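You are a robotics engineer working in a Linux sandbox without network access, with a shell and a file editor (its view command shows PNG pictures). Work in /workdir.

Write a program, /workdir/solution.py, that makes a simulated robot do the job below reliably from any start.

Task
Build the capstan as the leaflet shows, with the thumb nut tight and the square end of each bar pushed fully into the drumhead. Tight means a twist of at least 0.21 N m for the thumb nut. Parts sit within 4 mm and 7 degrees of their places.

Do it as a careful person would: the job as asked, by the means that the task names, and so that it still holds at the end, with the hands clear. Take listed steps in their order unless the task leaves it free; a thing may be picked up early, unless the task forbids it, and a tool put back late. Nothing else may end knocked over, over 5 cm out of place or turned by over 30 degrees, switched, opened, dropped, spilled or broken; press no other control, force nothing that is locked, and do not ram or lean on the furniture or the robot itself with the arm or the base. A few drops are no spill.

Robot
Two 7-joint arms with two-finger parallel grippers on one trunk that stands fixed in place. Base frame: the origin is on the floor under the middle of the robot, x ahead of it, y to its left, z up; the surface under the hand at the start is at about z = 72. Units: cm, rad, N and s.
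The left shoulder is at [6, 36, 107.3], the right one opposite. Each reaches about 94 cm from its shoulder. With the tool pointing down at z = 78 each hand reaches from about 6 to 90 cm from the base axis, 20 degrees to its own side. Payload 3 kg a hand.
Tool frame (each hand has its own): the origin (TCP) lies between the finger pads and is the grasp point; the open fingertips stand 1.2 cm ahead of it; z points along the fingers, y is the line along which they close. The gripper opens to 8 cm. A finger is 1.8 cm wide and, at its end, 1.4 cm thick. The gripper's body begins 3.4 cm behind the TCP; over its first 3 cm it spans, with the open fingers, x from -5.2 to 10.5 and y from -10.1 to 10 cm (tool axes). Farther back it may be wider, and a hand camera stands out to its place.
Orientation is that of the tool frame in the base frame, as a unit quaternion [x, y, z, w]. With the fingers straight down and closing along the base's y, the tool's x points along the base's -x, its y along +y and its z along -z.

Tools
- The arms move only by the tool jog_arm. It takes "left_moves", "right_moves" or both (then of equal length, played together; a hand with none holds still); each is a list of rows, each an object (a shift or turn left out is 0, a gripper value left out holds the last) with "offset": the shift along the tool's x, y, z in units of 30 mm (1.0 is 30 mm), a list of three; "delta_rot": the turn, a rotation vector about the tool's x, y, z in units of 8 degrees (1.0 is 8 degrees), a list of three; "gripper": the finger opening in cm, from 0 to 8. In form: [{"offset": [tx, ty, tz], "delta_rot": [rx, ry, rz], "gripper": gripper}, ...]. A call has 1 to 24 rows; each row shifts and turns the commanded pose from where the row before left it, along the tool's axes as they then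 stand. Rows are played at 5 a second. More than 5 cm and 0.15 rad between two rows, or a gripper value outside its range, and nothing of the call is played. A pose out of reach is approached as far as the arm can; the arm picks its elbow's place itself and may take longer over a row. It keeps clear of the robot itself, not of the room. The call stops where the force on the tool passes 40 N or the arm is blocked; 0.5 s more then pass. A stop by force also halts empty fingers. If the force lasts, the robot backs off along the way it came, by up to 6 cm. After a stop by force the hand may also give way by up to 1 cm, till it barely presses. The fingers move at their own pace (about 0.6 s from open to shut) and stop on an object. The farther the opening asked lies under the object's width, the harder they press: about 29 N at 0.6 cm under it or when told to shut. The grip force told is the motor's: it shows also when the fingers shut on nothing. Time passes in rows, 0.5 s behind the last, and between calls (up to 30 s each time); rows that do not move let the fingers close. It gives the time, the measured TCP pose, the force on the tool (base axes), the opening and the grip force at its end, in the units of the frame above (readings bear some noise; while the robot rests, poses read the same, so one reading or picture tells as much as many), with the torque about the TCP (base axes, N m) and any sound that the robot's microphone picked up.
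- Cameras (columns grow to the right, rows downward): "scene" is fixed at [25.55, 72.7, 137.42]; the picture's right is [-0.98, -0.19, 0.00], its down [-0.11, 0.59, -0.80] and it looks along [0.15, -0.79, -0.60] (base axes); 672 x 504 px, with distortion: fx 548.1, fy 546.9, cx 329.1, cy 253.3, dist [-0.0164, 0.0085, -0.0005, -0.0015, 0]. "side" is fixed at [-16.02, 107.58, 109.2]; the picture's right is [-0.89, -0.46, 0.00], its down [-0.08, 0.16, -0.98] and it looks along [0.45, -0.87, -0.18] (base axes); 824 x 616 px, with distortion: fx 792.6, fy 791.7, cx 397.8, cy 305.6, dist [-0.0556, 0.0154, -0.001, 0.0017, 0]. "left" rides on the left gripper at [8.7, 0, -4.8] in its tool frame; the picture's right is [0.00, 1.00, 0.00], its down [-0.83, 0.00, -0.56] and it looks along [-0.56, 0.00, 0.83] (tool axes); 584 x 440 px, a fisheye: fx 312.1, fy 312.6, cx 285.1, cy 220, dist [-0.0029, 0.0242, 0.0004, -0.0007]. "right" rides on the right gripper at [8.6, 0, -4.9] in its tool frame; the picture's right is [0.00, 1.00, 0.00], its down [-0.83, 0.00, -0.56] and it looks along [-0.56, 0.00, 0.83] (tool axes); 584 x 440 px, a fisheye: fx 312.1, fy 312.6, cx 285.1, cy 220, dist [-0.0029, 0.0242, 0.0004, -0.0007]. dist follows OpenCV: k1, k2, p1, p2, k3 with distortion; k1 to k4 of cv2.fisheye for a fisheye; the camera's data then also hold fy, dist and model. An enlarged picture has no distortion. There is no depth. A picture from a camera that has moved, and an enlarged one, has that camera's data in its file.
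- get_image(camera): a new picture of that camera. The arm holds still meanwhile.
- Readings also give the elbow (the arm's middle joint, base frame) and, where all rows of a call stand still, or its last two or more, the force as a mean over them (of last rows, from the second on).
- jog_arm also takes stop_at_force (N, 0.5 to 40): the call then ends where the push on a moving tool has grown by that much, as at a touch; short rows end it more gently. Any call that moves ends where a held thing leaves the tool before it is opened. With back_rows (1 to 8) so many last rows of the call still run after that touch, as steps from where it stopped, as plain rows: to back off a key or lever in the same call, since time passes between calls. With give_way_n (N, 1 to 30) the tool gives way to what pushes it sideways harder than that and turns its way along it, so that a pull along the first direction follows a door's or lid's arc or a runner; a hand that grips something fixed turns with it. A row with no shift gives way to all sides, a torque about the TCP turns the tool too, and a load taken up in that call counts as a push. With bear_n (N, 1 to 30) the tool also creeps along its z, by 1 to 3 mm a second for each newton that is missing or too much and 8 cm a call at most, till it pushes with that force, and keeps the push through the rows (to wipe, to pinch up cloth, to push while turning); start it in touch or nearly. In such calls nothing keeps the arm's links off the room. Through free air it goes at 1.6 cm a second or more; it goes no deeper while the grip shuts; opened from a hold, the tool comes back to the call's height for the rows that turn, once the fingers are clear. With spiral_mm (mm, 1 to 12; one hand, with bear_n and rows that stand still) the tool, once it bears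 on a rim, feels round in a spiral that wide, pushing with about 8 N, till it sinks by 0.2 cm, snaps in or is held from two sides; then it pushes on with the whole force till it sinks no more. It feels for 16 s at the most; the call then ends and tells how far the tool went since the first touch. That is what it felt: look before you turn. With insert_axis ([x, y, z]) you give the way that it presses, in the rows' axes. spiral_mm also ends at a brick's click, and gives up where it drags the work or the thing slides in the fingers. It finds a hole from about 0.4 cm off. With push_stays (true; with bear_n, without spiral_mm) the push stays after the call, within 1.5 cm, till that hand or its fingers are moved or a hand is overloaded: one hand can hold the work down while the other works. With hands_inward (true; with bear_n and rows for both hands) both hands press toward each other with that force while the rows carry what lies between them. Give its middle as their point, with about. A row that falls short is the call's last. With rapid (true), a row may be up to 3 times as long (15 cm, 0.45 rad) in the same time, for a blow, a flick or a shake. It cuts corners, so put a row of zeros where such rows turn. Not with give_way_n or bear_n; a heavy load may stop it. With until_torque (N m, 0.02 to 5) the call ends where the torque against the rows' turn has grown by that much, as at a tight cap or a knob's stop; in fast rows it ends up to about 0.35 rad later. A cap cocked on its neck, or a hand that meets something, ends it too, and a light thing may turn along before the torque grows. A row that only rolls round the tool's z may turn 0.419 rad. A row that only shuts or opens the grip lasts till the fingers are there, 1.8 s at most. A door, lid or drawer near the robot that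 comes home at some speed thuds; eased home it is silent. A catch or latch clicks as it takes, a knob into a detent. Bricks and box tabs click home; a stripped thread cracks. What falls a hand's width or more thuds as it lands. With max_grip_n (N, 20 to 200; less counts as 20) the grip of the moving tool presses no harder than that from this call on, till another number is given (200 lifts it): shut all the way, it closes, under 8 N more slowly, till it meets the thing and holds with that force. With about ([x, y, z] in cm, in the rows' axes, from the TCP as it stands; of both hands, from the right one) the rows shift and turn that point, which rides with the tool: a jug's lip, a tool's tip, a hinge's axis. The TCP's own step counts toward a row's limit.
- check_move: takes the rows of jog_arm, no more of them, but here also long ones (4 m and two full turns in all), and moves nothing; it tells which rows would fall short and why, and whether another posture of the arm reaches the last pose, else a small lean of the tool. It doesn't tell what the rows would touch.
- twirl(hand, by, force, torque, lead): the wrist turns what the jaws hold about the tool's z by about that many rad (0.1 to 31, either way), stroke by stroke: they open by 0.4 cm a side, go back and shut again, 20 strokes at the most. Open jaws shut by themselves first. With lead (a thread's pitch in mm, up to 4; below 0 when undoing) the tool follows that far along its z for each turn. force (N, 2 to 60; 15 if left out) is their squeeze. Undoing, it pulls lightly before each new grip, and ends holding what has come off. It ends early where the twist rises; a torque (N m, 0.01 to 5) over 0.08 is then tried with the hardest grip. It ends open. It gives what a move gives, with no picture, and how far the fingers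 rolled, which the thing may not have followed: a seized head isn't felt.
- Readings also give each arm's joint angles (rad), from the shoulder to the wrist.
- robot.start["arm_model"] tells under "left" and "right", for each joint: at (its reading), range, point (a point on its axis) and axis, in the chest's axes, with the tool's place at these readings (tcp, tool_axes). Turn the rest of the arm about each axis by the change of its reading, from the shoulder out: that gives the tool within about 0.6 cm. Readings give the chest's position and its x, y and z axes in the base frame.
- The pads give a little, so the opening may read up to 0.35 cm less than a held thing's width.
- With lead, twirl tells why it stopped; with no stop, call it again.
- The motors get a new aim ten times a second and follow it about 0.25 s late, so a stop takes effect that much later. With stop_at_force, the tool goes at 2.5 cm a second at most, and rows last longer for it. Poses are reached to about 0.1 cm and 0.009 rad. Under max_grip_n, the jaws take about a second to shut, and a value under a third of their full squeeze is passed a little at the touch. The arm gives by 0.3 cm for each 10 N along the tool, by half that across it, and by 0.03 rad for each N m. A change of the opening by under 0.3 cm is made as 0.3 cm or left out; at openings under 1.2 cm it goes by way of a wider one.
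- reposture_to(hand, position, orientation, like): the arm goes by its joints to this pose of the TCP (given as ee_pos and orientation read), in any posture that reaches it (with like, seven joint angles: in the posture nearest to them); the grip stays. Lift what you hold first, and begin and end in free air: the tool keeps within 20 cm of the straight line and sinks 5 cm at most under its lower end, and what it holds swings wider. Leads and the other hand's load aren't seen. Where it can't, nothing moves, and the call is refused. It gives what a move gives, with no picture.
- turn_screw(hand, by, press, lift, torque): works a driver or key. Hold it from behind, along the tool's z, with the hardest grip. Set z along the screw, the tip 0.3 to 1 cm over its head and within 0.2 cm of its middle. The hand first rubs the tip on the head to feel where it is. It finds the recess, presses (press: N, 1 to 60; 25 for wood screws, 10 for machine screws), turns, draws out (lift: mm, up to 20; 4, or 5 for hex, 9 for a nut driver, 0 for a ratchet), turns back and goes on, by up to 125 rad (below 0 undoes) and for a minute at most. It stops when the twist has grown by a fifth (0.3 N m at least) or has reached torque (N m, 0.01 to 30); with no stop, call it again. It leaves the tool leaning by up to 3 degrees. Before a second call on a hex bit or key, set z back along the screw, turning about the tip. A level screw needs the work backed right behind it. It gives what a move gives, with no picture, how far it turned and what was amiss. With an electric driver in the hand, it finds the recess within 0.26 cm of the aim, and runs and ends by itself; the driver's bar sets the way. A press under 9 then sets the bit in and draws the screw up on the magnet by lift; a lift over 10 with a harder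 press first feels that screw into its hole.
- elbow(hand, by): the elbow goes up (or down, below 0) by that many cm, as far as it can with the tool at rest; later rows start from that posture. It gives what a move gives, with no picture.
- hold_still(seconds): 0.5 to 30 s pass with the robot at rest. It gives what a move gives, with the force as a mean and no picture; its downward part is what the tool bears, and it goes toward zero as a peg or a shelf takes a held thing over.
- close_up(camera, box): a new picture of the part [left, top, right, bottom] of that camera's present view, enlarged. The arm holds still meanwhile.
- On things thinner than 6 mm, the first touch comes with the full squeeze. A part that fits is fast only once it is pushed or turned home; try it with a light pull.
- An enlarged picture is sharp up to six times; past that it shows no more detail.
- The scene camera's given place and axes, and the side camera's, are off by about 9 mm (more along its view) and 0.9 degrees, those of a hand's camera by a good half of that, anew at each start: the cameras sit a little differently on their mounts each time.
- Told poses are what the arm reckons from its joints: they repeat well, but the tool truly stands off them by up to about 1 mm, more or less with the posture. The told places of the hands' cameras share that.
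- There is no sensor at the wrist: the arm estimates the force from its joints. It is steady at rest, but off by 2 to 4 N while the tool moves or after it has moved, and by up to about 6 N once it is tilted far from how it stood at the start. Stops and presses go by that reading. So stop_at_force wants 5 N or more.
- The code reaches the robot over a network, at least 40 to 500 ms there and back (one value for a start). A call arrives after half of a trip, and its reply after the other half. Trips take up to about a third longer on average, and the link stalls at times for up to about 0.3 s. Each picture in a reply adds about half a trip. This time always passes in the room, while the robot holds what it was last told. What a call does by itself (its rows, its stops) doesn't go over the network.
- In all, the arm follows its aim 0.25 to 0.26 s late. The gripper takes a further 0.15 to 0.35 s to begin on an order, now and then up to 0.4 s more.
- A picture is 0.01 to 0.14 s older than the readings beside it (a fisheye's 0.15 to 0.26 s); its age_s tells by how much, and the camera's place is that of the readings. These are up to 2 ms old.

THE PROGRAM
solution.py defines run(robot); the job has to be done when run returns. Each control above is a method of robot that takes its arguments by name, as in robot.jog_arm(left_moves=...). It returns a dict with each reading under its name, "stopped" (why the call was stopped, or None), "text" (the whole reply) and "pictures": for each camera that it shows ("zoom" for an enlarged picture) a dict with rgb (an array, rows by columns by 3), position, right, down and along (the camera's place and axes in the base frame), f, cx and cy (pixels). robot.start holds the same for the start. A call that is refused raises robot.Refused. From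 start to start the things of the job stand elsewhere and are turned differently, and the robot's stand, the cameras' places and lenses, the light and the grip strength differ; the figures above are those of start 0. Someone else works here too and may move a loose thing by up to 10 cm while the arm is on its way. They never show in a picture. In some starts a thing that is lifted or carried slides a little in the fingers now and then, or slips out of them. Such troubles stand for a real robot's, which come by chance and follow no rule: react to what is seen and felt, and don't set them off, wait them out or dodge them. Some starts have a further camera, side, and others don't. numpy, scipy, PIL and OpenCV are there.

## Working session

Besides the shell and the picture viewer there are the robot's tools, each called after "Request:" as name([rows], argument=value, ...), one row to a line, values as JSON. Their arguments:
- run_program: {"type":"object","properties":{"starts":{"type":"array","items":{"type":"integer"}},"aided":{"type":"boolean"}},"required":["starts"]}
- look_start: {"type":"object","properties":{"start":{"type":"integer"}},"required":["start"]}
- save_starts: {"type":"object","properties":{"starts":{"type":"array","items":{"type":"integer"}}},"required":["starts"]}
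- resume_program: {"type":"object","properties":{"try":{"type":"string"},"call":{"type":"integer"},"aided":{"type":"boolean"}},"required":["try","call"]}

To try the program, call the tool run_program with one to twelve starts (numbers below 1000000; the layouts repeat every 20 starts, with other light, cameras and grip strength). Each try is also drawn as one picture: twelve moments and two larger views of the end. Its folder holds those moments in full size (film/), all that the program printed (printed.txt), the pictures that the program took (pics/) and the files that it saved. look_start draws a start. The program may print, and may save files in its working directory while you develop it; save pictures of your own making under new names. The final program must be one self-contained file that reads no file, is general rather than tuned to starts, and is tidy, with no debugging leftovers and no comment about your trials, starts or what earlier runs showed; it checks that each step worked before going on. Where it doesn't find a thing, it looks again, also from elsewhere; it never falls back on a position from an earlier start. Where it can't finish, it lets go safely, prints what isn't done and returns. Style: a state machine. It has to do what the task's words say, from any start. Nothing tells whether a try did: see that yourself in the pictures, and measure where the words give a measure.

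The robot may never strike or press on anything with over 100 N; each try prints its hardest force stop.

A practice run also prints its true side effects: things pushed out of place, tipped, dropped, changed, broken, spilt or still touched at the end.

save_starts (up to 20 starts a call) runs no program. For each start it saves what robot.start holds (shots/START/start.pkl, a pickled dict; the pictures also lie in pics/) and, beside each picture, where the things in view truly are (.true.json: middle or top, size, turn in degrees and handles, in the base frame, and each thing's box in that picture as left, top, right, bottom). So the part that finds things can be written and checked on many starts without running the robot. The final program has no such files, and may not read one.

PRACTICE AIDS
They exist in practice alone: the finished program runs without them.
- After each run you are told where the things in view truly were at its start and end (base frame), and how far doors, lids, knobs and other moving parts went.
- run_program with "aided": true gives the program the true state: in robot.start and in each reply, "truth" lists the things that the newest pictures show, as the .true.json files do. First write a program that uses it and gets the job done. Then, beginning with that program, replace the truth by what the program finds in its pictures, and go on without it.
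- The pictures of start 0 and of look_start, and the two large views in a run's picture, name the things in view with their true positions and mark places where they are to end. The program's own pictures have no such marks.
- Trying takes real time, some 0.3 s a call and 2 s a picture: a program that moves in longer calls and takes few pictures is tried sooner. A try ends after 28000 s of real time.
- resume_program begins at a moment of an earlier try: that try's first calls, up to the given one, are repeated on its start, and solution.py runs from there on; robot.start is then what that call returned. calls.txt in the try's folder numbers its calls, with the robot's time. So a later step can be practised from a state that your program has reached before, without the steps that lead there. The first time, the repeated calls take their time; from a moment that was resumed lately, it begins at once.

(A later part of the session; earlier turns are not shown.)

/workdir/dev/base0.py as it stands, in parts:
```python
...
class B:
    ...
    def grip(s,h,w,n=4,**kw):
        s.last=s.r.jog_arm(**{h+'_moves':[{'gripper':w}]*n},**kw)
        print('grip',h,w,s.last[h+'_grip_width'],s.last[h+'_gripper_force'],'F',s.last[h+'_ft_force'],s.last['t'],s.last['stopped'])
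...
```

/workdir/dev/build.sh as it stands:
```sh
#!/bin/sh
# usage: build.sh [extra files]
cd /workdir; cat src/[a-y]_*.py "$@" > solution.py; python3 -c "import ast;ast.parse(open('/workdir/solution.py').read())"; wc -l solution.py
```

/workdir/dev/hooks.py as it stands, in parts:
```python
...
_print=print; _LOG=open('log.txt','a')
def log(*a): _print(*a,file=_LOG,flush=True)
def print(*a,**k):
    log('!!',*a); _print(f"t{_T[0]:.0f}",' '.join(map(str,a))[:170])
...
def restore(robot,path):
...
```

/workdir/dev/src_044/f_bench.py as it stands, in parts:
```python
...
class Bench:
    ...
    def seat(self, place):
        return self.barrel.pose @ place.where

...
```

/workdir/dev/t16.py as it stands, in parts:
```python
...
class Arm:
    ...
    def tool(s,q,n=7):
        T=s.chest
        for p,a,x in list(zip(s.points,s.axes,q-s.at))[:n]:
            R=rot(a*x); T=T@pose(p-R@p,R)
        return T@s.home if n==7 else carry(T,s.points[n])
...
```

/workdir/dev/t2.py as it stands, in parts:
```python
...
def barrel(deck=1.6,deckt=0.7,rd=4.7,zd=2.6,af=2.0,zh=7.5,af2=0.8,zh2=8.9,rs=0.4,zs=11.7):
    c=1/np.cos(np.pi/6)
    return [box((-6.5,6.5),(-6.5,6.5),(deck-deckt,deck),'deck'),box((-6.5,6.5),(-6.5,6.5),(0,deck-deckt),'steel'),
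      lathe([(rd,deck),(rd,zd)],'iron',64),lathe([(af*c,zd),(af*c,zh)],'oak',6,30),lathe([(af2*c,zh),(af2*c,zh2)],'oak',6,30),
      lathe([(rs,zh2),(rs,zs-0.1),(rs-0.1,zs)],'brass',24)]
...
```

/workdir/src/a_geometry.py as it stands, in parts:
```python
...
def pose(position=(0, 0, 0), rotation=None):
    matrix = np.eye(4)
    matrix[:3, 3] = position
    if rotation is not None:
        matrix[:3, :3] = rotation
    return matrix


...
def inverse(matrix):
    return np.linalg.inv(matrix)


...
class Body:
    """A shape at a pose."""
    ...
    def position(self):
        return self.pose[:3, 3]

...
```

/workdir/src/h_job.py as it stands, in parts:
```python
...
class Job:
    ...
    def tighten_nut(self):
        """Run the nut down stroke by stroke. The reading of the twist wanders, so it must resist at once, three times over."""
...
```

Request:
resume_program(try="046_start94", call=450)

```text
start 94: the program ran to its end; ended at 975 s after 35 calls; force stops 0; side effects: none; picture: runs/048_start94/film.png
truly, at the start (base frame, cm): capstan whelp middle [70.5, 18.5, 75.8], turned -90.0 degrees; capstan whelp middle [70.5, 24.0, 75.8], turned -90.0 degrees; capstan whelp middle [64.5, 18.5, 75.8], turned -90.0 degrees; capstan whelp middle [64.5, 24.0, 75.8], turned -90.0 degrees; capstan whelp middle [58.5, 18.5, 75.8], turned -90.0 degrees; capstan whelp middle [58.5, 24.0, 75.8], turned -90.0 degrees; drumhead middle [48.8, 4.7, 74.5], turned 67.0 degrees; capstan bar middle [71.5, -24.0, 74.1], turned -90.0 degrees; capstan bar middle [67.3, -24.0, 74.1], turned -90.0 degrees; capstan bar middle [63.1, -24.0, 74.1], turned -90.0 degrees; capstan bar middle [58.9, -24.0, 74.1], turned -90.0 degrees; capstan bar middle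 [54.7, -24.0, 74.1], turned -90.0 degrees; capstan bar middle [50.5, -24.0, 74.1], turned -90.0 degrees; thumb nut middle [55.6, 14.5, 73.8], turned -89.0 degrees; capstan barrel middle [64.0, 0.0, 78.7], turned -90.0 degrees; capstan board middle [61.0, 0.0, 72.9], turned -90.0 degrees
truly, at the end (base frame, cm): capstan whelp middle [61.7, 1.8, 77.4], turned 140.0 degrees; capstan whelp middle [66.7, 0.9, 77.4], turned 19.0 degrees; capstan whelp middle [63.4, -2.9, 77.4], turned -100.0 degrees; capstan whelp middle [61.2, -1.1, 77.4], turned -160.0 degrees; capstan whelp middle [66.1, -1.9, 77.4], turned -40.0 degrees; capstan whelp middle [64.4, 2.8, 77.4], turned 80.0 degrees; drumhead middle [63.9, -0.1, 82.1], turned 80.0 degrees; capstan bar middle [71.5, -24.0, 74.1], turned -90.0 degrees; capstan bar middle [67.3, -24.0, 74.1], turned -90.0 degrees; capstan bar middle [63.1, -24.0, 74.1], turned -90.0 degrees; capstan bar middle [58.9, -24.0, 74.1], turned -90.0 degrees; capstan bar middle [54.7, -24.0, 74.1], turned -90.0 degrees; capstan bar middle [50.5, -24.0, 74.1], turned -90.0 degrees; thumb nut middle [63.9, -0.1, 84.7], turned -169.0 degrees; capstan barrel middle [63.9, -0.1, 78.7], turned -100.0 degrees; capstan board middle [61.0, 0.0, 72.9], turned -90.0 degrees
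y0 75.45848433108873 grip 24.8 2.67 [64.27, -0.14, 85.3]
sweep 150: shut in 2.0s g 25.1 w 2.67 75.46 Mz -0.15 | turned -74.06 Mz 0.10 w 2.74 g 25.1 | open -74.15 Mz -0.12
sweep 30: shut in 1.7s g 25.4 w 2.74 75.05 Mz -0.18 | turned 45.69 Mz 0.01 w 2.74 g 24.6 | open 45.18 Mz -0.12
sweep 3: shut in 1.8s g 25.1 w 2.74 75.46 Mz -0.06 | turned 73.01 Mz 0.02 w 2.74 g 25.0 | open 72.27 Mz -0.10
sweep 3: shut in 1.5s g 25.3 w 2.74 75.46 Mz 0.04 | turned 72.91 Mz 0.05 w 2.74 g 24.9 | open 72.43 Mz -0.06
sweep 5: shut in 1.5s g 24.8 w 2.74 75.62 Mz -0.04 | turned 71.04 Mz -0.01 w 2.74 g 24.9 | open 70.37 Mz -0.23
sweep 5: shut in 1.5s g 24.8 w 2.74 75.94 Mz 0.00 | turned 71.04 Mz 0.05 w 2.74 g 24.9 | open 70.37 Mz -0.13
sweep 30: shut in 1.6s g 24.5 w 2.74 75.87 Mz -0.14 | turned 46.16 Mz 0.00 w 2.74 g 25.5 | open 45.65 Mz -0.17
```

```bash
cd /workdir; cat > dev/noop.py <<'EOF'
import numpy as np
from scipy.spatial.transform import Rotation as R
def run(robot):
    r = robot.start
    m = R.from_quat(r["right_orientation"]).as_matrix()
    print(r["right_ee_pos"], np.degrees(np.arctan2(m[1, 1], m[0, 1])) - 90, m[:, 2].round(3), r["right_ft_force"], r["right_moment"], r["right_grip_width"], np.degrees(r["right_joint angles"]).round())
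EOF
cp dev/noop.py solution.py
```

```text
(no output)
```

Request:
resume_program(try="046_start94", call=394)

```text
start 94: the program ran to its end; ended at 726 s after 0 calls; force stops 0; side effects: capstan nut is still touched; picture: runs/049_start94/film.png
truly, at the start (base frame, cm): capstan whelp middle [70.5, 18.5, 75.8], turned -90.0 degrees; capstan whelp middle [70.5, 24.0, 75.8], turned -90.0 degrees; capstan whelp middle [64.5, 18.5, 75.8], turned -90.0 degrees; capstan whelp middle [64.5, 24.0, 75.8], turned -90.0 degrees; capstan whelp middle [58.5, 18.5, 75.8], turned -90.0 degrees; capstan whelp middle [58.5, 24.0, 75.8], turned -90.0 degrees; drumhead middle [48.8, 4.7, 74.5], turned 67.0 degrees; capstan bar middle [71.5, -24.0, 74.1], turned -90.0 degrees; capstan bar middle [67.3, -24.0, 74.1], turned -90.0 degrees; capstan bar middle [63.1, -24.0, 74.1], turned -90.0 degrees; capstan bar middle [58.9, -24.0, 74.1], turned -90.0 degrees; capstan bar middle [54.7, -24.0, 74.1], turned -90.0 degrees; capstan bar middle [50.5, -24.0, 74.1], turned -90.0 degrees; thumb nut middle [55.6, 14.5, 73.8], turned -89.0 degrees; capstan barrel middle [64.0, 0.0, 78.7], turned -90.0 degrees; capstan board middle [61.0, 0.0, 72.9], turned -90.0 degrees
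truly, at the end (base frame, cm): capstan whelp middle [61.5, 1.5, 77.4], turned 149.0 degrees; capstan whelp middle [66.6, 1.5, 77.4], turned 29.0 degrees; capstan whelp middle [64.0, -2.9, 77.4], turned -89.0 degrees; capstan whelp middle [61.5, -1.4, 77.4], turned -150.0 degrees; capstan whelp middle [66.5, -1.4, 77.4], turned -30.0 degrees; capstan whelp middle [64.0, 3.0, 77.4], turned 90.0 degrees; drumhead middle [64.0, 0.0, 82.1], turned 90.0 degrees; capstan bar middle [71.5, -24.0, 74.1], turned -90.0 degrees; capstan bar middle [67.3, -24.0, 74.1], turned -90.0 degrees; capstan bar middle [63.1, -24.0, 74.1], turned -90.0 degrees; capstan bar middle [58.9, -24.0, 74.1], turned -90.0 degrees; capstan bar middle [54.7, -24.0, 74.1], turned -90.0 degrees; capstan bar middle [50.5, -24.0, 74.1], turned -90.0 degrees; thumb nut middle [64.0, 0.0, 85.4], turned -150.0 degrees; capstan barrel middle [64.0, 0.0, 78.7], turned -90.0 degrees; capstan board middle [61.0, 0.0, 72.9], turned -90.0 degrees
[64.08, 0.09, 86.04] 45.13410041018341 [ 0.004 -0.005 -1.   ] [2.3, 0.5, 1.5] [-0.07, 0.17, -0.06] 2.67 [ 32.  38.   0.  95.  -1.  47. -13.]
```

```bash
cd /workdir; cat dev/res.py; cat dev/resume.txt; grep "STATE tighten_nut" runs/044_start74/log.txt; awk '/STATE tighten_nut/{f=1} /STATE check/{f=0} f' runs/044_start74/log.txt | grep -v TEXT | head -40 | sed -E 's/^ +//; s/j\[[^]]*\]//; s/the torque grew by the amount asked//' | cut -c1-150
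```

```text
MOST_TROUBLES=3
def run(robot):
    import glob
    here=np.array(robot.start['left_ee_pos']+robot.start['right_ee_pos']) if isinstance(robot.start['left_ee_pos'],list) else np.r_[robot.start['left_ee_pos'],robot.start['right_ee_pos']]
    run_,call,until=open('/workdir/dev/resume.txt').read().split('\n')[0].split(None,2)
    for line in open('/workdir/dev/resume.txt').read().strip().split('\n'):
        r,c,u=line.split(None,2); st=_pk.load(open(f'/workdir/runs/{r}/state_{c}.pkl','rb'))
        if np.abs(np.r_[st['hands'][0][1][:3,3],st['hands'][1][1][:3,3]]-here).max()<0.7 and abs(st['t']-robot.start['t'])<60: run_,call,until=r,c,u
    job=restore(robot,f'/workdir/runs/{run_}/state_{call}.pkl'); log('RESUME',run_,call,until)
    choose=job.choose
    def choose2():
        if sum(p.filled for p in job.bench.places)>=int(until): return State.FINISH
        return choose()
    job.choose=choose2
    job.run(job.first)
042_start62 282 9
042_start60 419 12
STATE tighten_nut t 439.1 call 250 real 542 cpu 45 thumb nut left 
STATE tighten_nut t 439.1 call 250 real 542 cpu 45 thumb nut left 
t443.8 #251 l jog_a 20 {'until_torque': 0.4} p[64.   -0.   85.88] a[-135.4    0.3    0.4] F[ 3. -2.  1.] M[0.22 0.02 0.1 ] w2.66 g42  
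t445.8 #252 l jog_a 2  p[64.   -0.   85.88] a[-135.3    0.3    0.4] F[-1.  0.  2.] M[ 0.19 -0.05  0.09] w4.16 g0  
t450.6 #253 l jog_a 20  p[63.93  0.02 85.94] a[14.7 -0.3  0. ] F[-2.  2.  1.] M[-0.14 -0.19  0.11] w4.16 g0  
t452.2 #254 l jog_a 2  p[63.94 -0.06 85.96] a[14.6 -0.2 -0.1] F[-1. -1.  0.] M[-0.12 -0.15  0.12] w2.66 g41  
t456.9 #255 l jog_a 20 {'until_torque': 0.4} p[63.95 -0.04 85.92] a[-135.4    0.1   -0. ] F[ 5. -4. -1.] M[-0.01  0.2   0.13] w2.66 g41  
t458.9 #256 l jog_a 2  p[63.95 -0.04 85.91] a[-135.6   -0.    -0.1] F[ 1. -0. -0.] M[-0.05  0.13  0.12] w4.16 g0  
t463.6 #257 l jog_a 20  p[63.98  0.03 85.96] a[14.8 -0.1 -0.1] F[-2. -1. -1.] M[ 0.17 -0.16  0.  ] w4.16 g0  
t465.5 #258 l jog_a 2  p[63.98 -0.02 85.95] a[14.7 -0.1 -0.2] F[ 0. -2. -0.] M[0.1  0.01 0.  ] w2.66 g41  
t471.0 #259 l jog_a 20 {'until_torque': 0.4} p[63.91 -0.06 85.9 ] a[-135.7   -0.1   -0.2] F[-2. -1.  0.] M[-0.06  0.03  0.12] w2.66 g40  
t472.6 #260 l jog_a 2  p[63.97  0.02 85.88] a[-135.2   -0.1   -0.2] F[-1.  0. -2.] M[ 0.01 -0.06  0.19] w4.16 g0  
t477.4 #261 l jog_a 20  p[63.89  0.   85.97] a[15.2 -0.1 -0.2] F[-1.  1. -0.] M[-0.12  0.01  0.02] w4.16 g0  
t479.5 #262 l jog_a 2  p[63.92 -0.04 85.97] a[15.1 -0.1 -0.2] F[-1.  0. -0.] M[-0.03  0.04  0.03] w2.66 g42  
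t484.2 #263 l jog_a 20 {'until_torque': 0.4} p[63.93 -0.04 85.92] a[-135.1   -0.1   -0.2] F[ 0.  1. -2.] M[0.03 0.11 0.1 ] w2.66 g41  
t485.7 #264 l jog_a 2  p[63.93 -0.04 85.92] a[-135.2   -0.1   -0.2] F[-1.  0. -1.] M[0.03 0.09 0.07] w4.16 g0  
t490.5 #265 l jog_a 20  p[63.98  0.05 85.94] a[14.8 -0.  -0.1] F[-1. -0. -1.] M[ 0.04 -0.07  0.12] w4.16 g0  
t492.1 #266 l jog_a 2  p[64.   -0.   85.93] a[14.7 -0.1 -0.1] F[-1. -1. -1.] M[-0.06 -0.11  0.15] w2.66 g41  
t496.8 #267 l jog_a 20 {'until_torque': 0.4} p[63.87 -0.06 85.89] a[-135.4   -0.    -0.1] F[-3. -4.  1.] M[ 0.11 -0.06  0.12] w2.66 g42  
t498.3 #268 l jog_a 2  p[63.96  0.01 85.87] a[-135.4   -0.    -0.1] F[-2. -1. -1.] M[ 0.12 -0.13  0.05] w4.16 g0  
t503.1 #269 l jog_a 20  p[63.95  0.06 85.71] a[15.1 -0.  -0.1] F[ 0.  0. -1.] M[0.03 0.1  0.11] w4.16 g0  
t504.6 #270 l jog_a 2  p[63.95  0.01 85.72] a[14.9 -0.  -0.2] F[-0. -0. -1.] M[0.09 0.06 0.12] w2.66 g41  
t509.4 #271 l jog_a 20 {'until_torque': 0.4} p[63.87 -0.06 85.7 ] a[-135.4    0.    -0.3] F[-4. -3. -0.] M[ 0.09 -0.15  0.1 ] w2.66 g41  
t510.8 #272 l jog_a 2  p[63.96  0.06 85.76] a[-135.4    0.    -0.3] F[-1. -0.  0.] M[ 0.03 -0.05  0.13] w4.16 g0  
t515.5 #273 l jog_a 20  p[63.92  0.04 85.73] a[14.9  0.1  0.1] F[-1.  0. -0.] M[ 0.14 -0.1   0.01] w4.16 g0  
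t517.0 #274 l jog_a 2  p[63.93 -0.01 85.74] a[14.8  0.1  0.1] F[-3. -2. -0.] M[ 0.21 -0.07 -0.03] w2.66 g41  
t523.8 #275 l jog_a 20 {'until_torque': 0.4} p[63.93 -0.01 85.69] a[-135.3    0.     0.1] F[-1. -1. -0.] M[ 0.32 -0.03  0.08] w2.66 g41  
t525.3 #276 l jog_a 2  p[63.93 -0.01 85.69] a[-135.3    0.     0.1] F[-1. -1. -0.] M[ 0.32 -0.02  0.11] w4.16 g0  
t530.0 #277 l jog_a 20  p[64.   -0.01 85.71] a[14.9  0.   0.1] F[-2.  2.  1.] M[-0.1  -0.19  0.15] w4.16 g0  
t532.1 #278 l jog_a 2  p[63.99  0.   85.7 ] a[14.5  0.   0.1] F[-1.  2. -1.] M[ 0.   -0.03  0.11] w2.66 g41  
t536.9 #279 l jog_a 20 {'until_torque': 0.4} p[63.87 -0.06 85.65] a[-135.7    0.     0. ] F[-3. -2.  1.] M[-0.11 -0.15  0.14] w2.66 g40  
t538.4 #280 l jog_a 2  p[63.99  0.07 85.78] a[-135.5    0.     0. ] F[-2.  2. -2.] M[-0.19 -0.2   0.05] w4.16 g0  
t543.2 #281 l jog_a 20  p[63.98  0.06 85.8 ] a[14.4 -0.2 -0.1] F[-2. -1. -0.] M[ 0.16 -0.03  0.03] w4.16 g0  
t545.2 #282 l jog_a 2  p[63.99  0.03 85.79] a[14.2 -0.3 -0.2] F[-1. -3.  0.] M[ 0.11 -0.02  0.06] w2.66 g41  
t550.0 #283 l jog_a 20 {'until_torque': 0.4} p[63.86 -0.04 85.75] a[-135.8   -0.    -0.1] F[-2. -2.  1.] M[-0.04 -0.04  0.05] w2.66 g41  
t551.6 #284 l jog_a 2  p[63.92  0.01 85.73] a[-135.3   -0.    -0.1] F[ 0. -2.  0.] M[0.12 0.01 0.06] w4.16 g0  
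t556.3 #285 l jog_a 20  p[63.88 -0.01 85.56] a[14.8 -0.1 -0.1] F[-3.  0. -1.] M[-0.02 -0.31  0.11] w4.16 g0  
t558.0 #286 l jog_a 2  p[63.89  0.02 85.57] a[14.7 -0.1 -0.1] F[-3.  1. -0.] M[-0.01 -0.28  0.12] w2.66 g41  
t562.8 #287 l jog_a 20 {'until_torque': 0.4} p[63.88  0.01 85.52] a[-135.5    0.     0. ] F[-2. -1. -0.] M[0.   0.03 0.15] w2.66 g42  
t564.4 #288 l jog_a 2  p[63.94  0.06 85.51] a[-135.1   -0.     0.3] F[-1.  0. -1.] M[ 0.13 -0.1   0.12] w4.16 g0  
t569.1 #289 l jog_a 20  p[63.94  0.04 85.55] a[14.9  0.1 -0.2] F[-1.  0. -0.] M[-0.04 -0.1   0.08] w4.16 g0  
```

```bash
cd /workdir; cat > dev/res94.py <<'EOF'

def run(robot):
    job=restore(robot,'/workdir/runs/044_start74/state_250.pkl')
    left,right=job.hands
    right.load,right.grip,left.load=left.load,left.grip,None
    job.hand=right
    for h in job.hands: h.aim=h.pose
    b=job.bench
    b.barrel.pose=pose(np.r_[(right.pose[:2,3]-b.barrel.position[:2]),0])@b.barrel.pose
    nut=b.seat(job.place); nut[2,3]=right.pose[2,3]-right.grip.tool[2,3]
    right.load=Body(NUT,inverse(right.pose)@nut)
    log('seat',b.seat(job.place)[:3,3],'nut',nut[:3,3])
    job.tighten_nut()
    for l in open('log.txt'):
        if 'until_torque' in l or ' w2.' in l: _print(l.split('#')[1].split(' j[')[0].replace('r jog_a','').replace("'until_torque': ",''), l.split(']')[-1][:22].strip())
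EOF
dev/build.sh dev/hooks.py dev/res94.py
```

```text
2274 solution.py
```

Request:
resume_program(try="046_start94", call=394)

```text
start 94: the program ran to its end; ended at 969 s after 86 calls; force stops 0; side effects: none; picture: runs/050_start94/film.png
truly, at the start (base frame, cm): capstan whelp middle [70.5, 18.5, 75.8], turned -90.0 degrees; capstan whelp middle [70.5, 24.0, 75.8], turned -90.0 degrees; capstan whelp middle [64.5, 18.5, 75.8], turned -90.0 degrees; capstan whelp middle [64.5, 24.0, 75.8], turned -90.0 degrees; capstan whelp middle [58.5, 18.5, 75.8], turned -90.0 degrees; capstan whelp middle [58.5, 24.0, 75.8], turned -90.0 degrees; drumhead middle [48.8, 4.7, 74.5], turned 67.0 degrees; capstan bar middle [71.5, -24.0, 74.1], turned -90.0 degrees; capstan bar middle [67.3, -24.0, 74.1], turned -90.0 degrees; capstan bar middle [63.1, -24.0, 74.1], turned -90.0 degrees; capstan bar middle [58.9, -24.0, 74.1], turned -90.0 degrees; capstan bar middle [54.7, -24.0, 74.1], turned -90.0 degrees; capstan bar middle [50.5, -24.0, 74.1], turned -90.0 degrees; thumb nut middle [55.6, 14.5, 73.8], turned -89.0 degrees; capstan barrel middle [64.0, 0.0, 78.7], turned -90.0 degrees; capstan board middle [61.0, 0.0, 72.9], turned -90.0 degrees
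truly, at the end (base frame, cm): capstan whelp middle [61.5, 1.5, 77.4], turned 149.0 degrees; capstan whelp middle [66.6, 1.5, 77.4], turned 29.0 degrees; capstan whelp middle [64.0, -2.8, 77.4], turned -89.0 degrees; capstan whelp middle [61.5, -1.4, 77.4], turned -150.0 degrees; capstan whelp middle [66.5, -1.4, 77.4], turned -30.0 degrees; capstan whelp middle [64.0, 3.0, 77.4], turned 90.0 degrees; drumhead middle [64.0, 0.0, 82.1], turned 90.0 degrees; capstan bar middle [71.5, -24.0, 74.1], turned -90.0 degrees; capstan bar middle [67.3, -24.0, 74.1], turned -90.0 degrees; capstan bar middle [63.1, -24.0, 74.1], turned -90.0 degrees; capstan bar middle [58.9, -24.0, 74.1], turned -90.0 degrees; capstan bar middle [54.7, -24.0, 74.1], turned -90.0 degrees; capstan bar middle [50.5, -24.0, 74.1], turned -90.0 degrees; thumb nut middle [64.0, 0.1, 84.7], turned -161.0 degrees; capstan barrel middle [64.0, 0.1, 78.7], turned -90.0 degrees; capstan board middle [61.0, 0.0, 72.9], turned -90.0 degrees
0.  -0.2] F[ 1. -0.  2.] M[ 0.11  0.19 -0.19] w2.67 g25 
287  20 {0.4} p[64.03  0.08 85.63] a[-74.9   0.2  -0. ] F[1. 0. 1.] M[ 0.16  0.29 -0.14] w2.67 g25 
290  2  p[64.02  0.11 85.7 ] a[75.  -0.4  0.3] F[1. 0. 1.] M[ 0.    0.09 -0.07] w2.67 g25 
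291  20 {0.4} p[64.02  0.06 85.62] a[-74.9  -0.2   0.3] F[-2. -4. -0.] M[ 0.18 -0.04 -0.13] w2.67 g25 
294  2  p[64.06  0.14 85.44] a[75.  -0.3  0. ] F[1. 2. 1.] M[-0.19  0.2  -0.19] w2.67 g25 
295  20 {0.4} p[64.04 -0.   85.41] a[-75.3   0.1  -0.1] F[ 1. -4.  0.] M[ 0.26  0.   -0.11] w2.67 g25 
298  2  p[64.04  0.14 85.53] a[74.9  0.   0. ] F[ 2. -2.  0.] M[ 0.19  0.14 -0.1 ] w2.67 g26 
299  20 {0.4} p[64.04 -0.01 85.46] a[-75.3   0.3   0.2] F[ 0. -4.  1.] M[-0.05 -0.01 -0.15] w2.67 g24 
302  2  p[64.03  0.12 85.48] a[75.3  0.2  0.3] F[-1. -0.  1.] M[ 0.15  0.14 -0.19] w2.67 g25 
303  20 {0.4} p[64.03  0.04 85.43] a[-74.6   0.    0.2] F[ 2. -1.  1.] M[ 0.23  0.17 -0.12] w2.67 g26 
306  2  p[64.02  0.12 85.49] a[74.6 -0.4  0. ] F[ 0. -1.  3.] M[ 0.    0.18 -0.07] w2.67 g25 
307  20 {0.4} p[64.01  0.07 85.47] a[-74.8   0.    0.2] F[ 2. -1.  1.] M[-0.05  0.4  -0.07] w2.73 g25 
310  2  p[64.03  0.11 85.3 ] a[74.7 -0.1 -0.1] F[-0. -1. -0.] M[-0.02 -0.15 -0.12] w2.73 g25 
311  20 {0.4} p[64.02  0.1  85.31] a[-56.2  -0.1   0.1] F[ 1. -0.  2.] M[-0.07  0.16 -0.05] w2.67 g25 stopped in row 18 (ri
314  2  p[64.04  0.09 85.14] a[63.8  0.   0. ] F[-0. -1.  1.] M[ 0.06 -0.01 -0.11] w2.67 g25 
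315  20 {0.24} p[64.04  0.09 85.13] a[63.6  0.   0. ] F[-0. -1.  1.] M[ 0.17  0.03 -0.33] w2.67 g25 stopped in row 2 (rig
318  2  p[64.03  0.09 85.24] a[63.6  0.   0. ] F[ 0. -2.  0.] M[ 0.22  0.01 -0.29] w2.67 g26 
319  20 {0.24} p[64.03  0.1  85.24] a[63.3  0.   0. ] F[ 0. -1.  0.] M[ 0.13  0.16 -0.21] w2.67 g25 stopped in row 2 (rig
322  2  p[64.03  0.1  85.24] a[63.3  0.   0. ] F[-0. -1.  1.] M[0.05 0.06 0.02] w2.67 g25 
323  20 {0.24} p[64.03  0.11 85.24] a[63.2  0.   0. ] F[ 1. -1. -0.] M[ 0.17  0.24 -0.21] w2.67 g25 stopped in row 2 (rig
326  2  p[64.03  0.11 85.24] a[63.3  0.  -0.2] F[ 1. -1. -1.] M[-0.02  0.08 -0.09] w2.67 g25 
327  20 {0.24} p[64.04  0.12 85.24] a[63.   0.  -0.2] F[ 1. -1. -0.] M[ 0.14  0.13 -0.08] w2.67 g25 stopped in row 2 (rig
330  2  p[64.04  0.12 85.24] a[63.1 -0.1 -0.1] F[ 1. -2. -0.] M[ 0.12  0.12 -0.17] w2.67 g25 
331  20 {0.4} p[64.06  0.1  85.24] a[33.6 -0.  -0.1] F[-0. -2. -1.] M[0.08 0.08 0.07] w2.67 g26 
334  2  p[64.03  0.08 85.24] a[63.2  0.   0.3] F[-0.  0.  0.] M[ 0.1   0.07 -0.15] w2.67 g25
```

```bash
cd /workdir; cp dev/noop.py solution.py
```

```text
(no output)
```

Request:
resume_program(try="046_start94", call=397)

```text
start 94: the program ran to its end; ended at 738 s after 0 calls; force stops 0; side effects: none; picture: runs/051_start94/film.png
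truly, at the start (base frame, cm): capstan whelp middle [70.5, 18.5, 75.8], turned -90.0 degrees; capstan whelp middle [70.5, 24.0, 75.8], turned -90.0 degrees; capstan whelp middle [64.5, 18.5, 75.8], turned -90.0 degrees; capstan whelp middle [64.5, 24.0, 75.8], turned -90.0 degrees; capstan whelp middle [58.5, 18.5, 75.8], turned -90.0 degrees; capstan whelp middle [58.5, 24.0, 75.8], turned -90.0 degrees; drumhead middle [48.8, 4.7, 74.5], turned 67.0 degrees; capstan bar middle [71.5, -24.0, 74.1], turned -90.0 degrees; capstan bar middle [67.3, -24.0, 74.1], turned -90.0 degrees; capstan bar middle [63.1, -24.0, 74.1], turned -90.0 degrees; capstan bar middle [58.9, -24.0, 74.1], turned -90.0 degrees; capstan bar middle [54.7, -24.0, 74.1], turned -90.0 degrees; capstan bar middle [50.5, -24.0, 74.1], turned -90.0 degrees; thumb nut middle [55.6, 14.5, 73.8], turned -89.0 degrees; capstan barrel middle [64.0, 0.0, 78.7], turned -90.0 degrees; capstan board middle [61.0, 0.0, 72.9], turned -90.0 degrees
truly, at the end (base frame, cm): capstan whelp middle [61.5, 1.5, 77.4], turned 149.0 degrees; capstan whelp middle [66.5, 1.5, 77.4], turned 29.0 degrees; capstan whelp middle [64.0, -2.9, 77.4], turned -89.0 degrees; capstan whelp middle [61.5, -1.4, 77.4], turned -150.0 degrees; capstan whelp middle [66.5, -1.4, 77.4], turned -30.0 degrees; capstan whelp middle [64.0, 2.9, 77.4], turned 90.0 degrees; drumhead middle [64.0, 0.0, 82.1], turned 90.0 degrees; capstan bar middle [71.5, -24.0, 74.1], turned -90.0 degrees; capstan bar middle [67.3, -24.0, 74.1], turned -90.0 degrees; capstan bar middle [63.1, -24.0, 74.1], turned -90.0 degrees; capstan bar middle [58.9, -24.0, 74.1], turned -90.0 degrees; capstan bar middle [54.7, -24.0, 74.1], turned -90.0 degrees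; capstan bar middle [50.5, -24.0, 74.1], turned -90.0 degrees; thumb nut middle [64.0, 0.0, 85.4], turned 90.0 degrees; capstan barrel middle [64.0, 0.0, 78.7], turned -90.0 degrees; capstan board middle [61.0, 0.0, 72.9], turned -90.0 degrees
[63.88, 0.13, 86.11] 75.45848433108873 [-0.002 -0.001 -1.   ] [0.5, -2.1, 0.1] [0.16, 0.14, -0.12] 4.07 [ 25.  38.   8.  96.  -7.  47. -39.]
```

Request:
resume_program(try="046_start94", call=421)

```text
start 94: the program ran to its end; ended at 816 s after 0 calls; force stops 0; side effects: none; picture: runs/052_start94/film.png
truly, at the start (base frame, cm): capstan whelp middle [70.5, 18.5, 75.8], turned -90.0 degrees; capstan whelp middle [70.5, 24.0, 75.8], turned -90.0 degrees; capstan whelp middle [64.5, 18.5, 75.8], turned -90.0 degrees; capstan whelp middle [64.5, 24.0, 75.8], turned -90.0 degrees; capstan whelp middle [58.5, 18.5, 75.8], turned -90.0 degrees; capstan whelp middle [58.5, 24.0, 75.8], turned -90.0 degrees; drumhead middle [48.8, 4.7, 74.5], turned 67.0 degrees; capstan bar middle [71.5, -24.0, 74.1], turned -90.0 degrees; capstan bar middle [67.3, -24.0, 74.1], turned -90.0 degrees; capstan bar middle [63.1, -24.0, 74.1], turned -90.0 degrees; capstan bar middle [58.9, -24.0, 74.1], turned -90.0 degrees; capstan bar middle [54.7, -24.0, 74.1], turned -90.0 degrees; capstan bar middle [50.5, -24.0, 74.1], turned -90.0 degrees; thumb nut middle [55.6, 14.5, 73.8], turned -89.0 degrees; capstan barrel middle [64.0, 0.0, 78.7], turned -90.0 degrees; capstan board middle [61.0, 0.0, 72.9], turned -90.0 degrees
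truly, at the end (base frame, cm): capstan whelp middle [61.4, 1.5, 77.4], turned 149.0 degrees; capstan whelp middle [66.5, 1.4, 77.4], turned 29.0 degrees; capstan whelp middle [63.9, -2.9, 77.4], turned -90.0 degrees; capstan whelp middle [61.4, -1.5, 77.4], turned -151.0 degrees; capstan whelp middle [66.4, -1.5, 77.4], turned -31.0 degrees; capstan whelp middle [63.9, 2.9, 77.4], turned 89.0 degrees; drumhead middle [63.9, 0.0, 82.1], turned 89.0 degrees; capstan bar middle [71.5, -24.0, 74.1], turned -90.0 degrees; capstan bar middle [67.3, -24.0, 74.1], turned -90.0 degrees; capstan bar middle [63.1, -24.0, 74.1], turned -90.0 degrees; capstan bar middle [58.9, -24.0, 74.1], turned -90.0 degrees; capstan bar middle [54.7, -24.0, 74.1], turned -90.0 degrees; capstan bar middle [50.5, -24.0, 74.1], turned -90.0 degrees; thumb nut middle [63.9, 0.0, 85.1], turned -90.0 degrees; capstan barrel middle [63.9, 0.0, 78.7], turned -91.0 degrees; capstan board middle [61.0, 0.0, 72.9], turned -90.0 degrees
[63.89, 0.22, 85.64] 75.45859522689395 [ 0.001 -0.002 -1.   ] [0.8, -0.4, 1.4] [0.05, 0.07, -0.06] 4.07 [ 23.  39.  11.  95.  -9.  47. -38.]
```

Request:
resume_program(try="046_start94", call=437)

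```text
start 94: the program ran to its end; ended at 870 s after 0 calls; force stops 0; side effects: none; picture: runs/053_start94/film.png
truly, at the start (base frame, cm): capstan whelp middle [70.5, 18.5, 75.8], turned -90.0 degrees; capstan whelp middle [70.5, 24.0, 75.8], turned -90.0 degrees; capstan whelp middle [64.5, 18.5, 75.8], turned -90.0 degrees; capstan whelp middle [64.5, 24.0, 75.8], turned -90.0 degrees; capstan whelp middle [58.5, 18.5, 75.8], turned -90.0 degrees; capstan whelp middle [58.5, 24.0, 75.8], turned -90.0 degrees; drumhead middle [48.8, 4.7, 74.5], turned 67.0 degrees; capstan bar middle [71.5, -24.0, 74.1], turned -90.0 degrees; capstan bar middle [67.3, -24.0, 74.1], turned -90.0 degrees; capstan bar middle [63.1, -24.0, 74.1], turned -90.0 degrees; capstan bar middle [58.9, -24.0, 74.1], turned -90.0 degrees; capstan bar middle [54.7, -24.0, 74.1], turned -90.0 degrees; capstan bar middle [50.5, -24.0, 74.1], turned -90.0 degrees; thumb nut middle [55.6, 14.5, 73.8], turned -89.0 degrees; capstan barrel middle [64.0, 0.0, 78.7], turned -90.0 degrees; capstan board middle [61.0, 0.0, 72.9], turned -90.0 degrees
truly, at the end (base frame, cm): capstan whelp middle [61.3, 1.9, 77.4], turned 147.0 degrees; capstan whelp middle [66.4, 1.6, 77.4], turned 27.0 degrees; capstan whelp middle [63.7, -2.6, 77.4], turned -92.0 degrees; capstan whelp middle [61.2, -1.0, 77.4], turned -153.0 degrees; capstan whelp middle [66.2, -1.3, 77.4], turned -33.0 degrees; capstan whelp middle [63.9, 3.2, 77.4], turned 87.0 degrees; drumhead middle [63.8, 0.3, 82.1], turned 87.0 degrees; capstan bar middle [71.5, -23.9, 74.1], turned -90.0 degrees; capstan bar middle [67.3, -23.9, 74.1], turned -90.0 degrees; capstan bar middle [63.1, -23.9, 74.1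], turned -90.0 degrees; capstan bar middle [58.9, -23.9, 74.1], turned -90.0 degrees; capstan bar middle [54.7, -23.9, 74.1], turned -90.0 degrees; capstan bar middle [50.5, -23.9, 74.1], turned -90.0 degrees; thumb nut middle [63.8, 0.3, 84.9], turned 30.0 degrees; capstan barrel middle [63.8, 0.3, 78.7], turned -93.0 degrees; capstan board middle [61.0, 0.1, 72.9], turned -90.0 degrees
[64.21, 0.12, 85.5] 75.20707399716306 [ 0.  0. -1.] [-0.4, -0.2, 0.0] [-0.02, -0.05, -0.17] 4.07 [ 22.  39.  11.  95. -10.  47. -38.]
```

Request:
resume_program(try="046_start94", call=445)

```text
start 94: the program ran to its end; ended at 896 s after 0 calls; force stops 0; side effects: none; picture: runs/054_start94/film.png
truly, at the start (base frame, cm): capstan whelp middle [70.5, 18.5, 75.8], turned -90.0 degrees; capstan whelp middle [70.5, 24.0, 75.8], turned -90.0 degrees; capstan whelp middle [64.5, 18.5, 75.8], turned -90.0 degrees; capstan whelp middle [64.5, 24.0, 75.8], turned -90.0 degrees; capstan whelp middle [58.5, 18.5, 75.8], turned -90.0 degrees; capstan whelp middle [58.5, 24.0, 75.8], turned -90.0 degrees; drumhead middle [48.8, 4.7, 74.5], turned 67.0 degrees; capstan bar middle [71.5, -24.0, 74.1], turned -90.0 degrees; capstan bar middle [67.3, -24.0, 74.1], turned -90.0 degrees; capstan bar middle [63.1, -24.0, 74.1], turned -90.0 degrees; capstan bar middle [58.9, -24.0, 74.1], turned -90.0 degrees; capstan bar middle [54.7, -24.0, 74.1], turned -90.0 degrees; capstan bar middle [50.5, -24.0, 74.1], turned -90.0 degrees; thumb nut middle [55.6, 14.5, 73.8], turned -89.0 degrees; capstan barrel middle [64.0, 0.0, 78.7], turned -90.0 degrees; capstan board middle [61.0, 0.0, 72.9], turned -90.0 degrees
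truly, at the end (base frame, cm): capstan whelp middle [61.7, 1.9, 77.4], turned 146.0 degrees; capstan whelp middle [66.8, 1.6, 77.4], turned 25.0 degrees; capstan whelp middle [63.9, -2.6, 77.4], turned -93.0 degrees; capstan whelp middle [61.5, -1.0, 77.4], turned -154.0 degrees; capstan whelp middle [66.5, -1.3, 77.4], turned -34.0 degrees; capstan whelp middle [64.3, 3.2, 77.4], turned 86.0 degrees; drumhead middle [64.2, 0.3, 82.1], turned 86.0 degrees; capstan bar middle [71.5, -23.9, 74.1], turned -90.0 degrees; capstan bar middle [67.3, -24.0, 74.1], turned -90.0 degrees; capstan bar middle [63.1, -24.0, 74.1], turned -90.0 degrees; capstan bar middle [58.9, -24.0, 74.1], turned -90.0 degrees; capstan bar middle [54.7, -24.0, 74.1], turned -90.0 degrees; capstan bar middle [50.5, -24.0, 74.1], turned -90.0 degrees; thumb nut middle [64.1, 0.3, 84.8], turned 91.0 degrees; capstan barrel middle [64.1, 0.3, 78.7], turned -94.0 degrees; capstan board middle [61.0, 0.1, 72.9], turned -90.0 degrees
[64.15, -0.2, 85.46] 75.45851101368717 [ 0.003 -0.    -1.   ] [1.7, -0.9, -0.7] [0.09, 0.2, -0.26] 4.07 [ 22.  39.  11.  96. -10.  46. -38.]
```

Request:
resume_program(try="046_start94", call=447)

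```text
start 94: the program ran to its end; ended at 903 s after 0 calls; force stops 0; side effects: capstan nut is still touched; picture: runs/055_start94/film.png
truly, at the start (base frame, cm): capstan whelp middle [70.5, 18.5, 75.8], turned -90.0 degrees; capstan whelp middle [70.5, 24.0, 75.8], turned -90.0 degrees; capstan whelp middle [64.5, 18.5, 75.8], turned -90.0 degrees; capstan whelp middle [64.5, 24.0, 75.8], turned -90.0 degrees; capstan whelp middle [58.5, 18.5, 75.8], turned -90.0 degrees; capstan whelp middle [58.5, 24.0, 75.8], turned -90.0 degrees; drumhead middle [48.8, 4.7, 74.5], turned 67.0 degrees; capstan bar middle [71.5, -24.0, 74.1], turned -90.0 degrees; capstan bar middle [67.3, -24.0, 74.1], turned -90.0 degrees; capstan bar middle [63.1, -24.0, 74.1], turned -90.0 degrees; capstan bar middle [58.9, -24.0, 74.1], turned -90.0 degrees; capstan bar middle [54.7, -24.0, 74.1], turned -90.0 degrees; capstan bar middle [50.5, -24.0, 74.1], turned -90.0 degrees; thumb nut middle [55.6, 14.5, 73.8], turned -89.0 degrees; capstan barrel middle [64.0, 0.0, 78.7], turned -90.0 degrees; capstan board middle [61.0, 0.0, 72.9], turned -90.0 degrees
truly, at the end (base frame, cm): capstan whelp middle [61.9, 1.4, 77.4], turned 143.0 degrees; capstan whelp middle [67.0, 0.8, 77.4], turned 23.0 degrees; capstan whelp middle [64.0, -3.2, 77.4], turned -96.0 degrees; capstan whelp middle [61.6, -1.5, 77.4], turned -156.0 degrees; capstan whelp middle [66.6, -2.0, 77.4], turned -36.0 degrees; capstan whelp middle [64.6, 2.6, 77.4], turned 84.0 degrees; drumhead middle [64.3, -0.4, 82.2], turned 84.0 degrees; capstan bar middle [71.5, -24.0, 74.1], turned -90.0 degrees; capstan bar middle [67.3, -24.0, 74.1], turned -90.0 degrees; capstan bar middle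 [63.1, -24.0, 74.1], turned -90.0 degrees; capstan bar middle [58.9, -24.0, 74.1], turned -90.0 degrees; capstan bar middle [54.7, -24.0, 74.1], turned -90.0 degrees; capstan bar middle [50.5, -24.0, 74.1], turned -90.0 degrees; thumb nut middle [64.3, -0.4, 84.7], turned -59.0 degrees; capstan barrel middle [64.3, -0.3, 78.8], turned -96.0 degrees; capstan board middle [61.0, 0.0, 72.9], turned -90.0 degrees
[64.15, 0.07, 85.41] -74.47282093643842 [-0.005  0.004 -1.   ] [6.5, 4.7, 0.4] [-0.02, 0.0, -0.16] 2.67 [ 46.  40. -17.  95.  15.  47.  97.]
```

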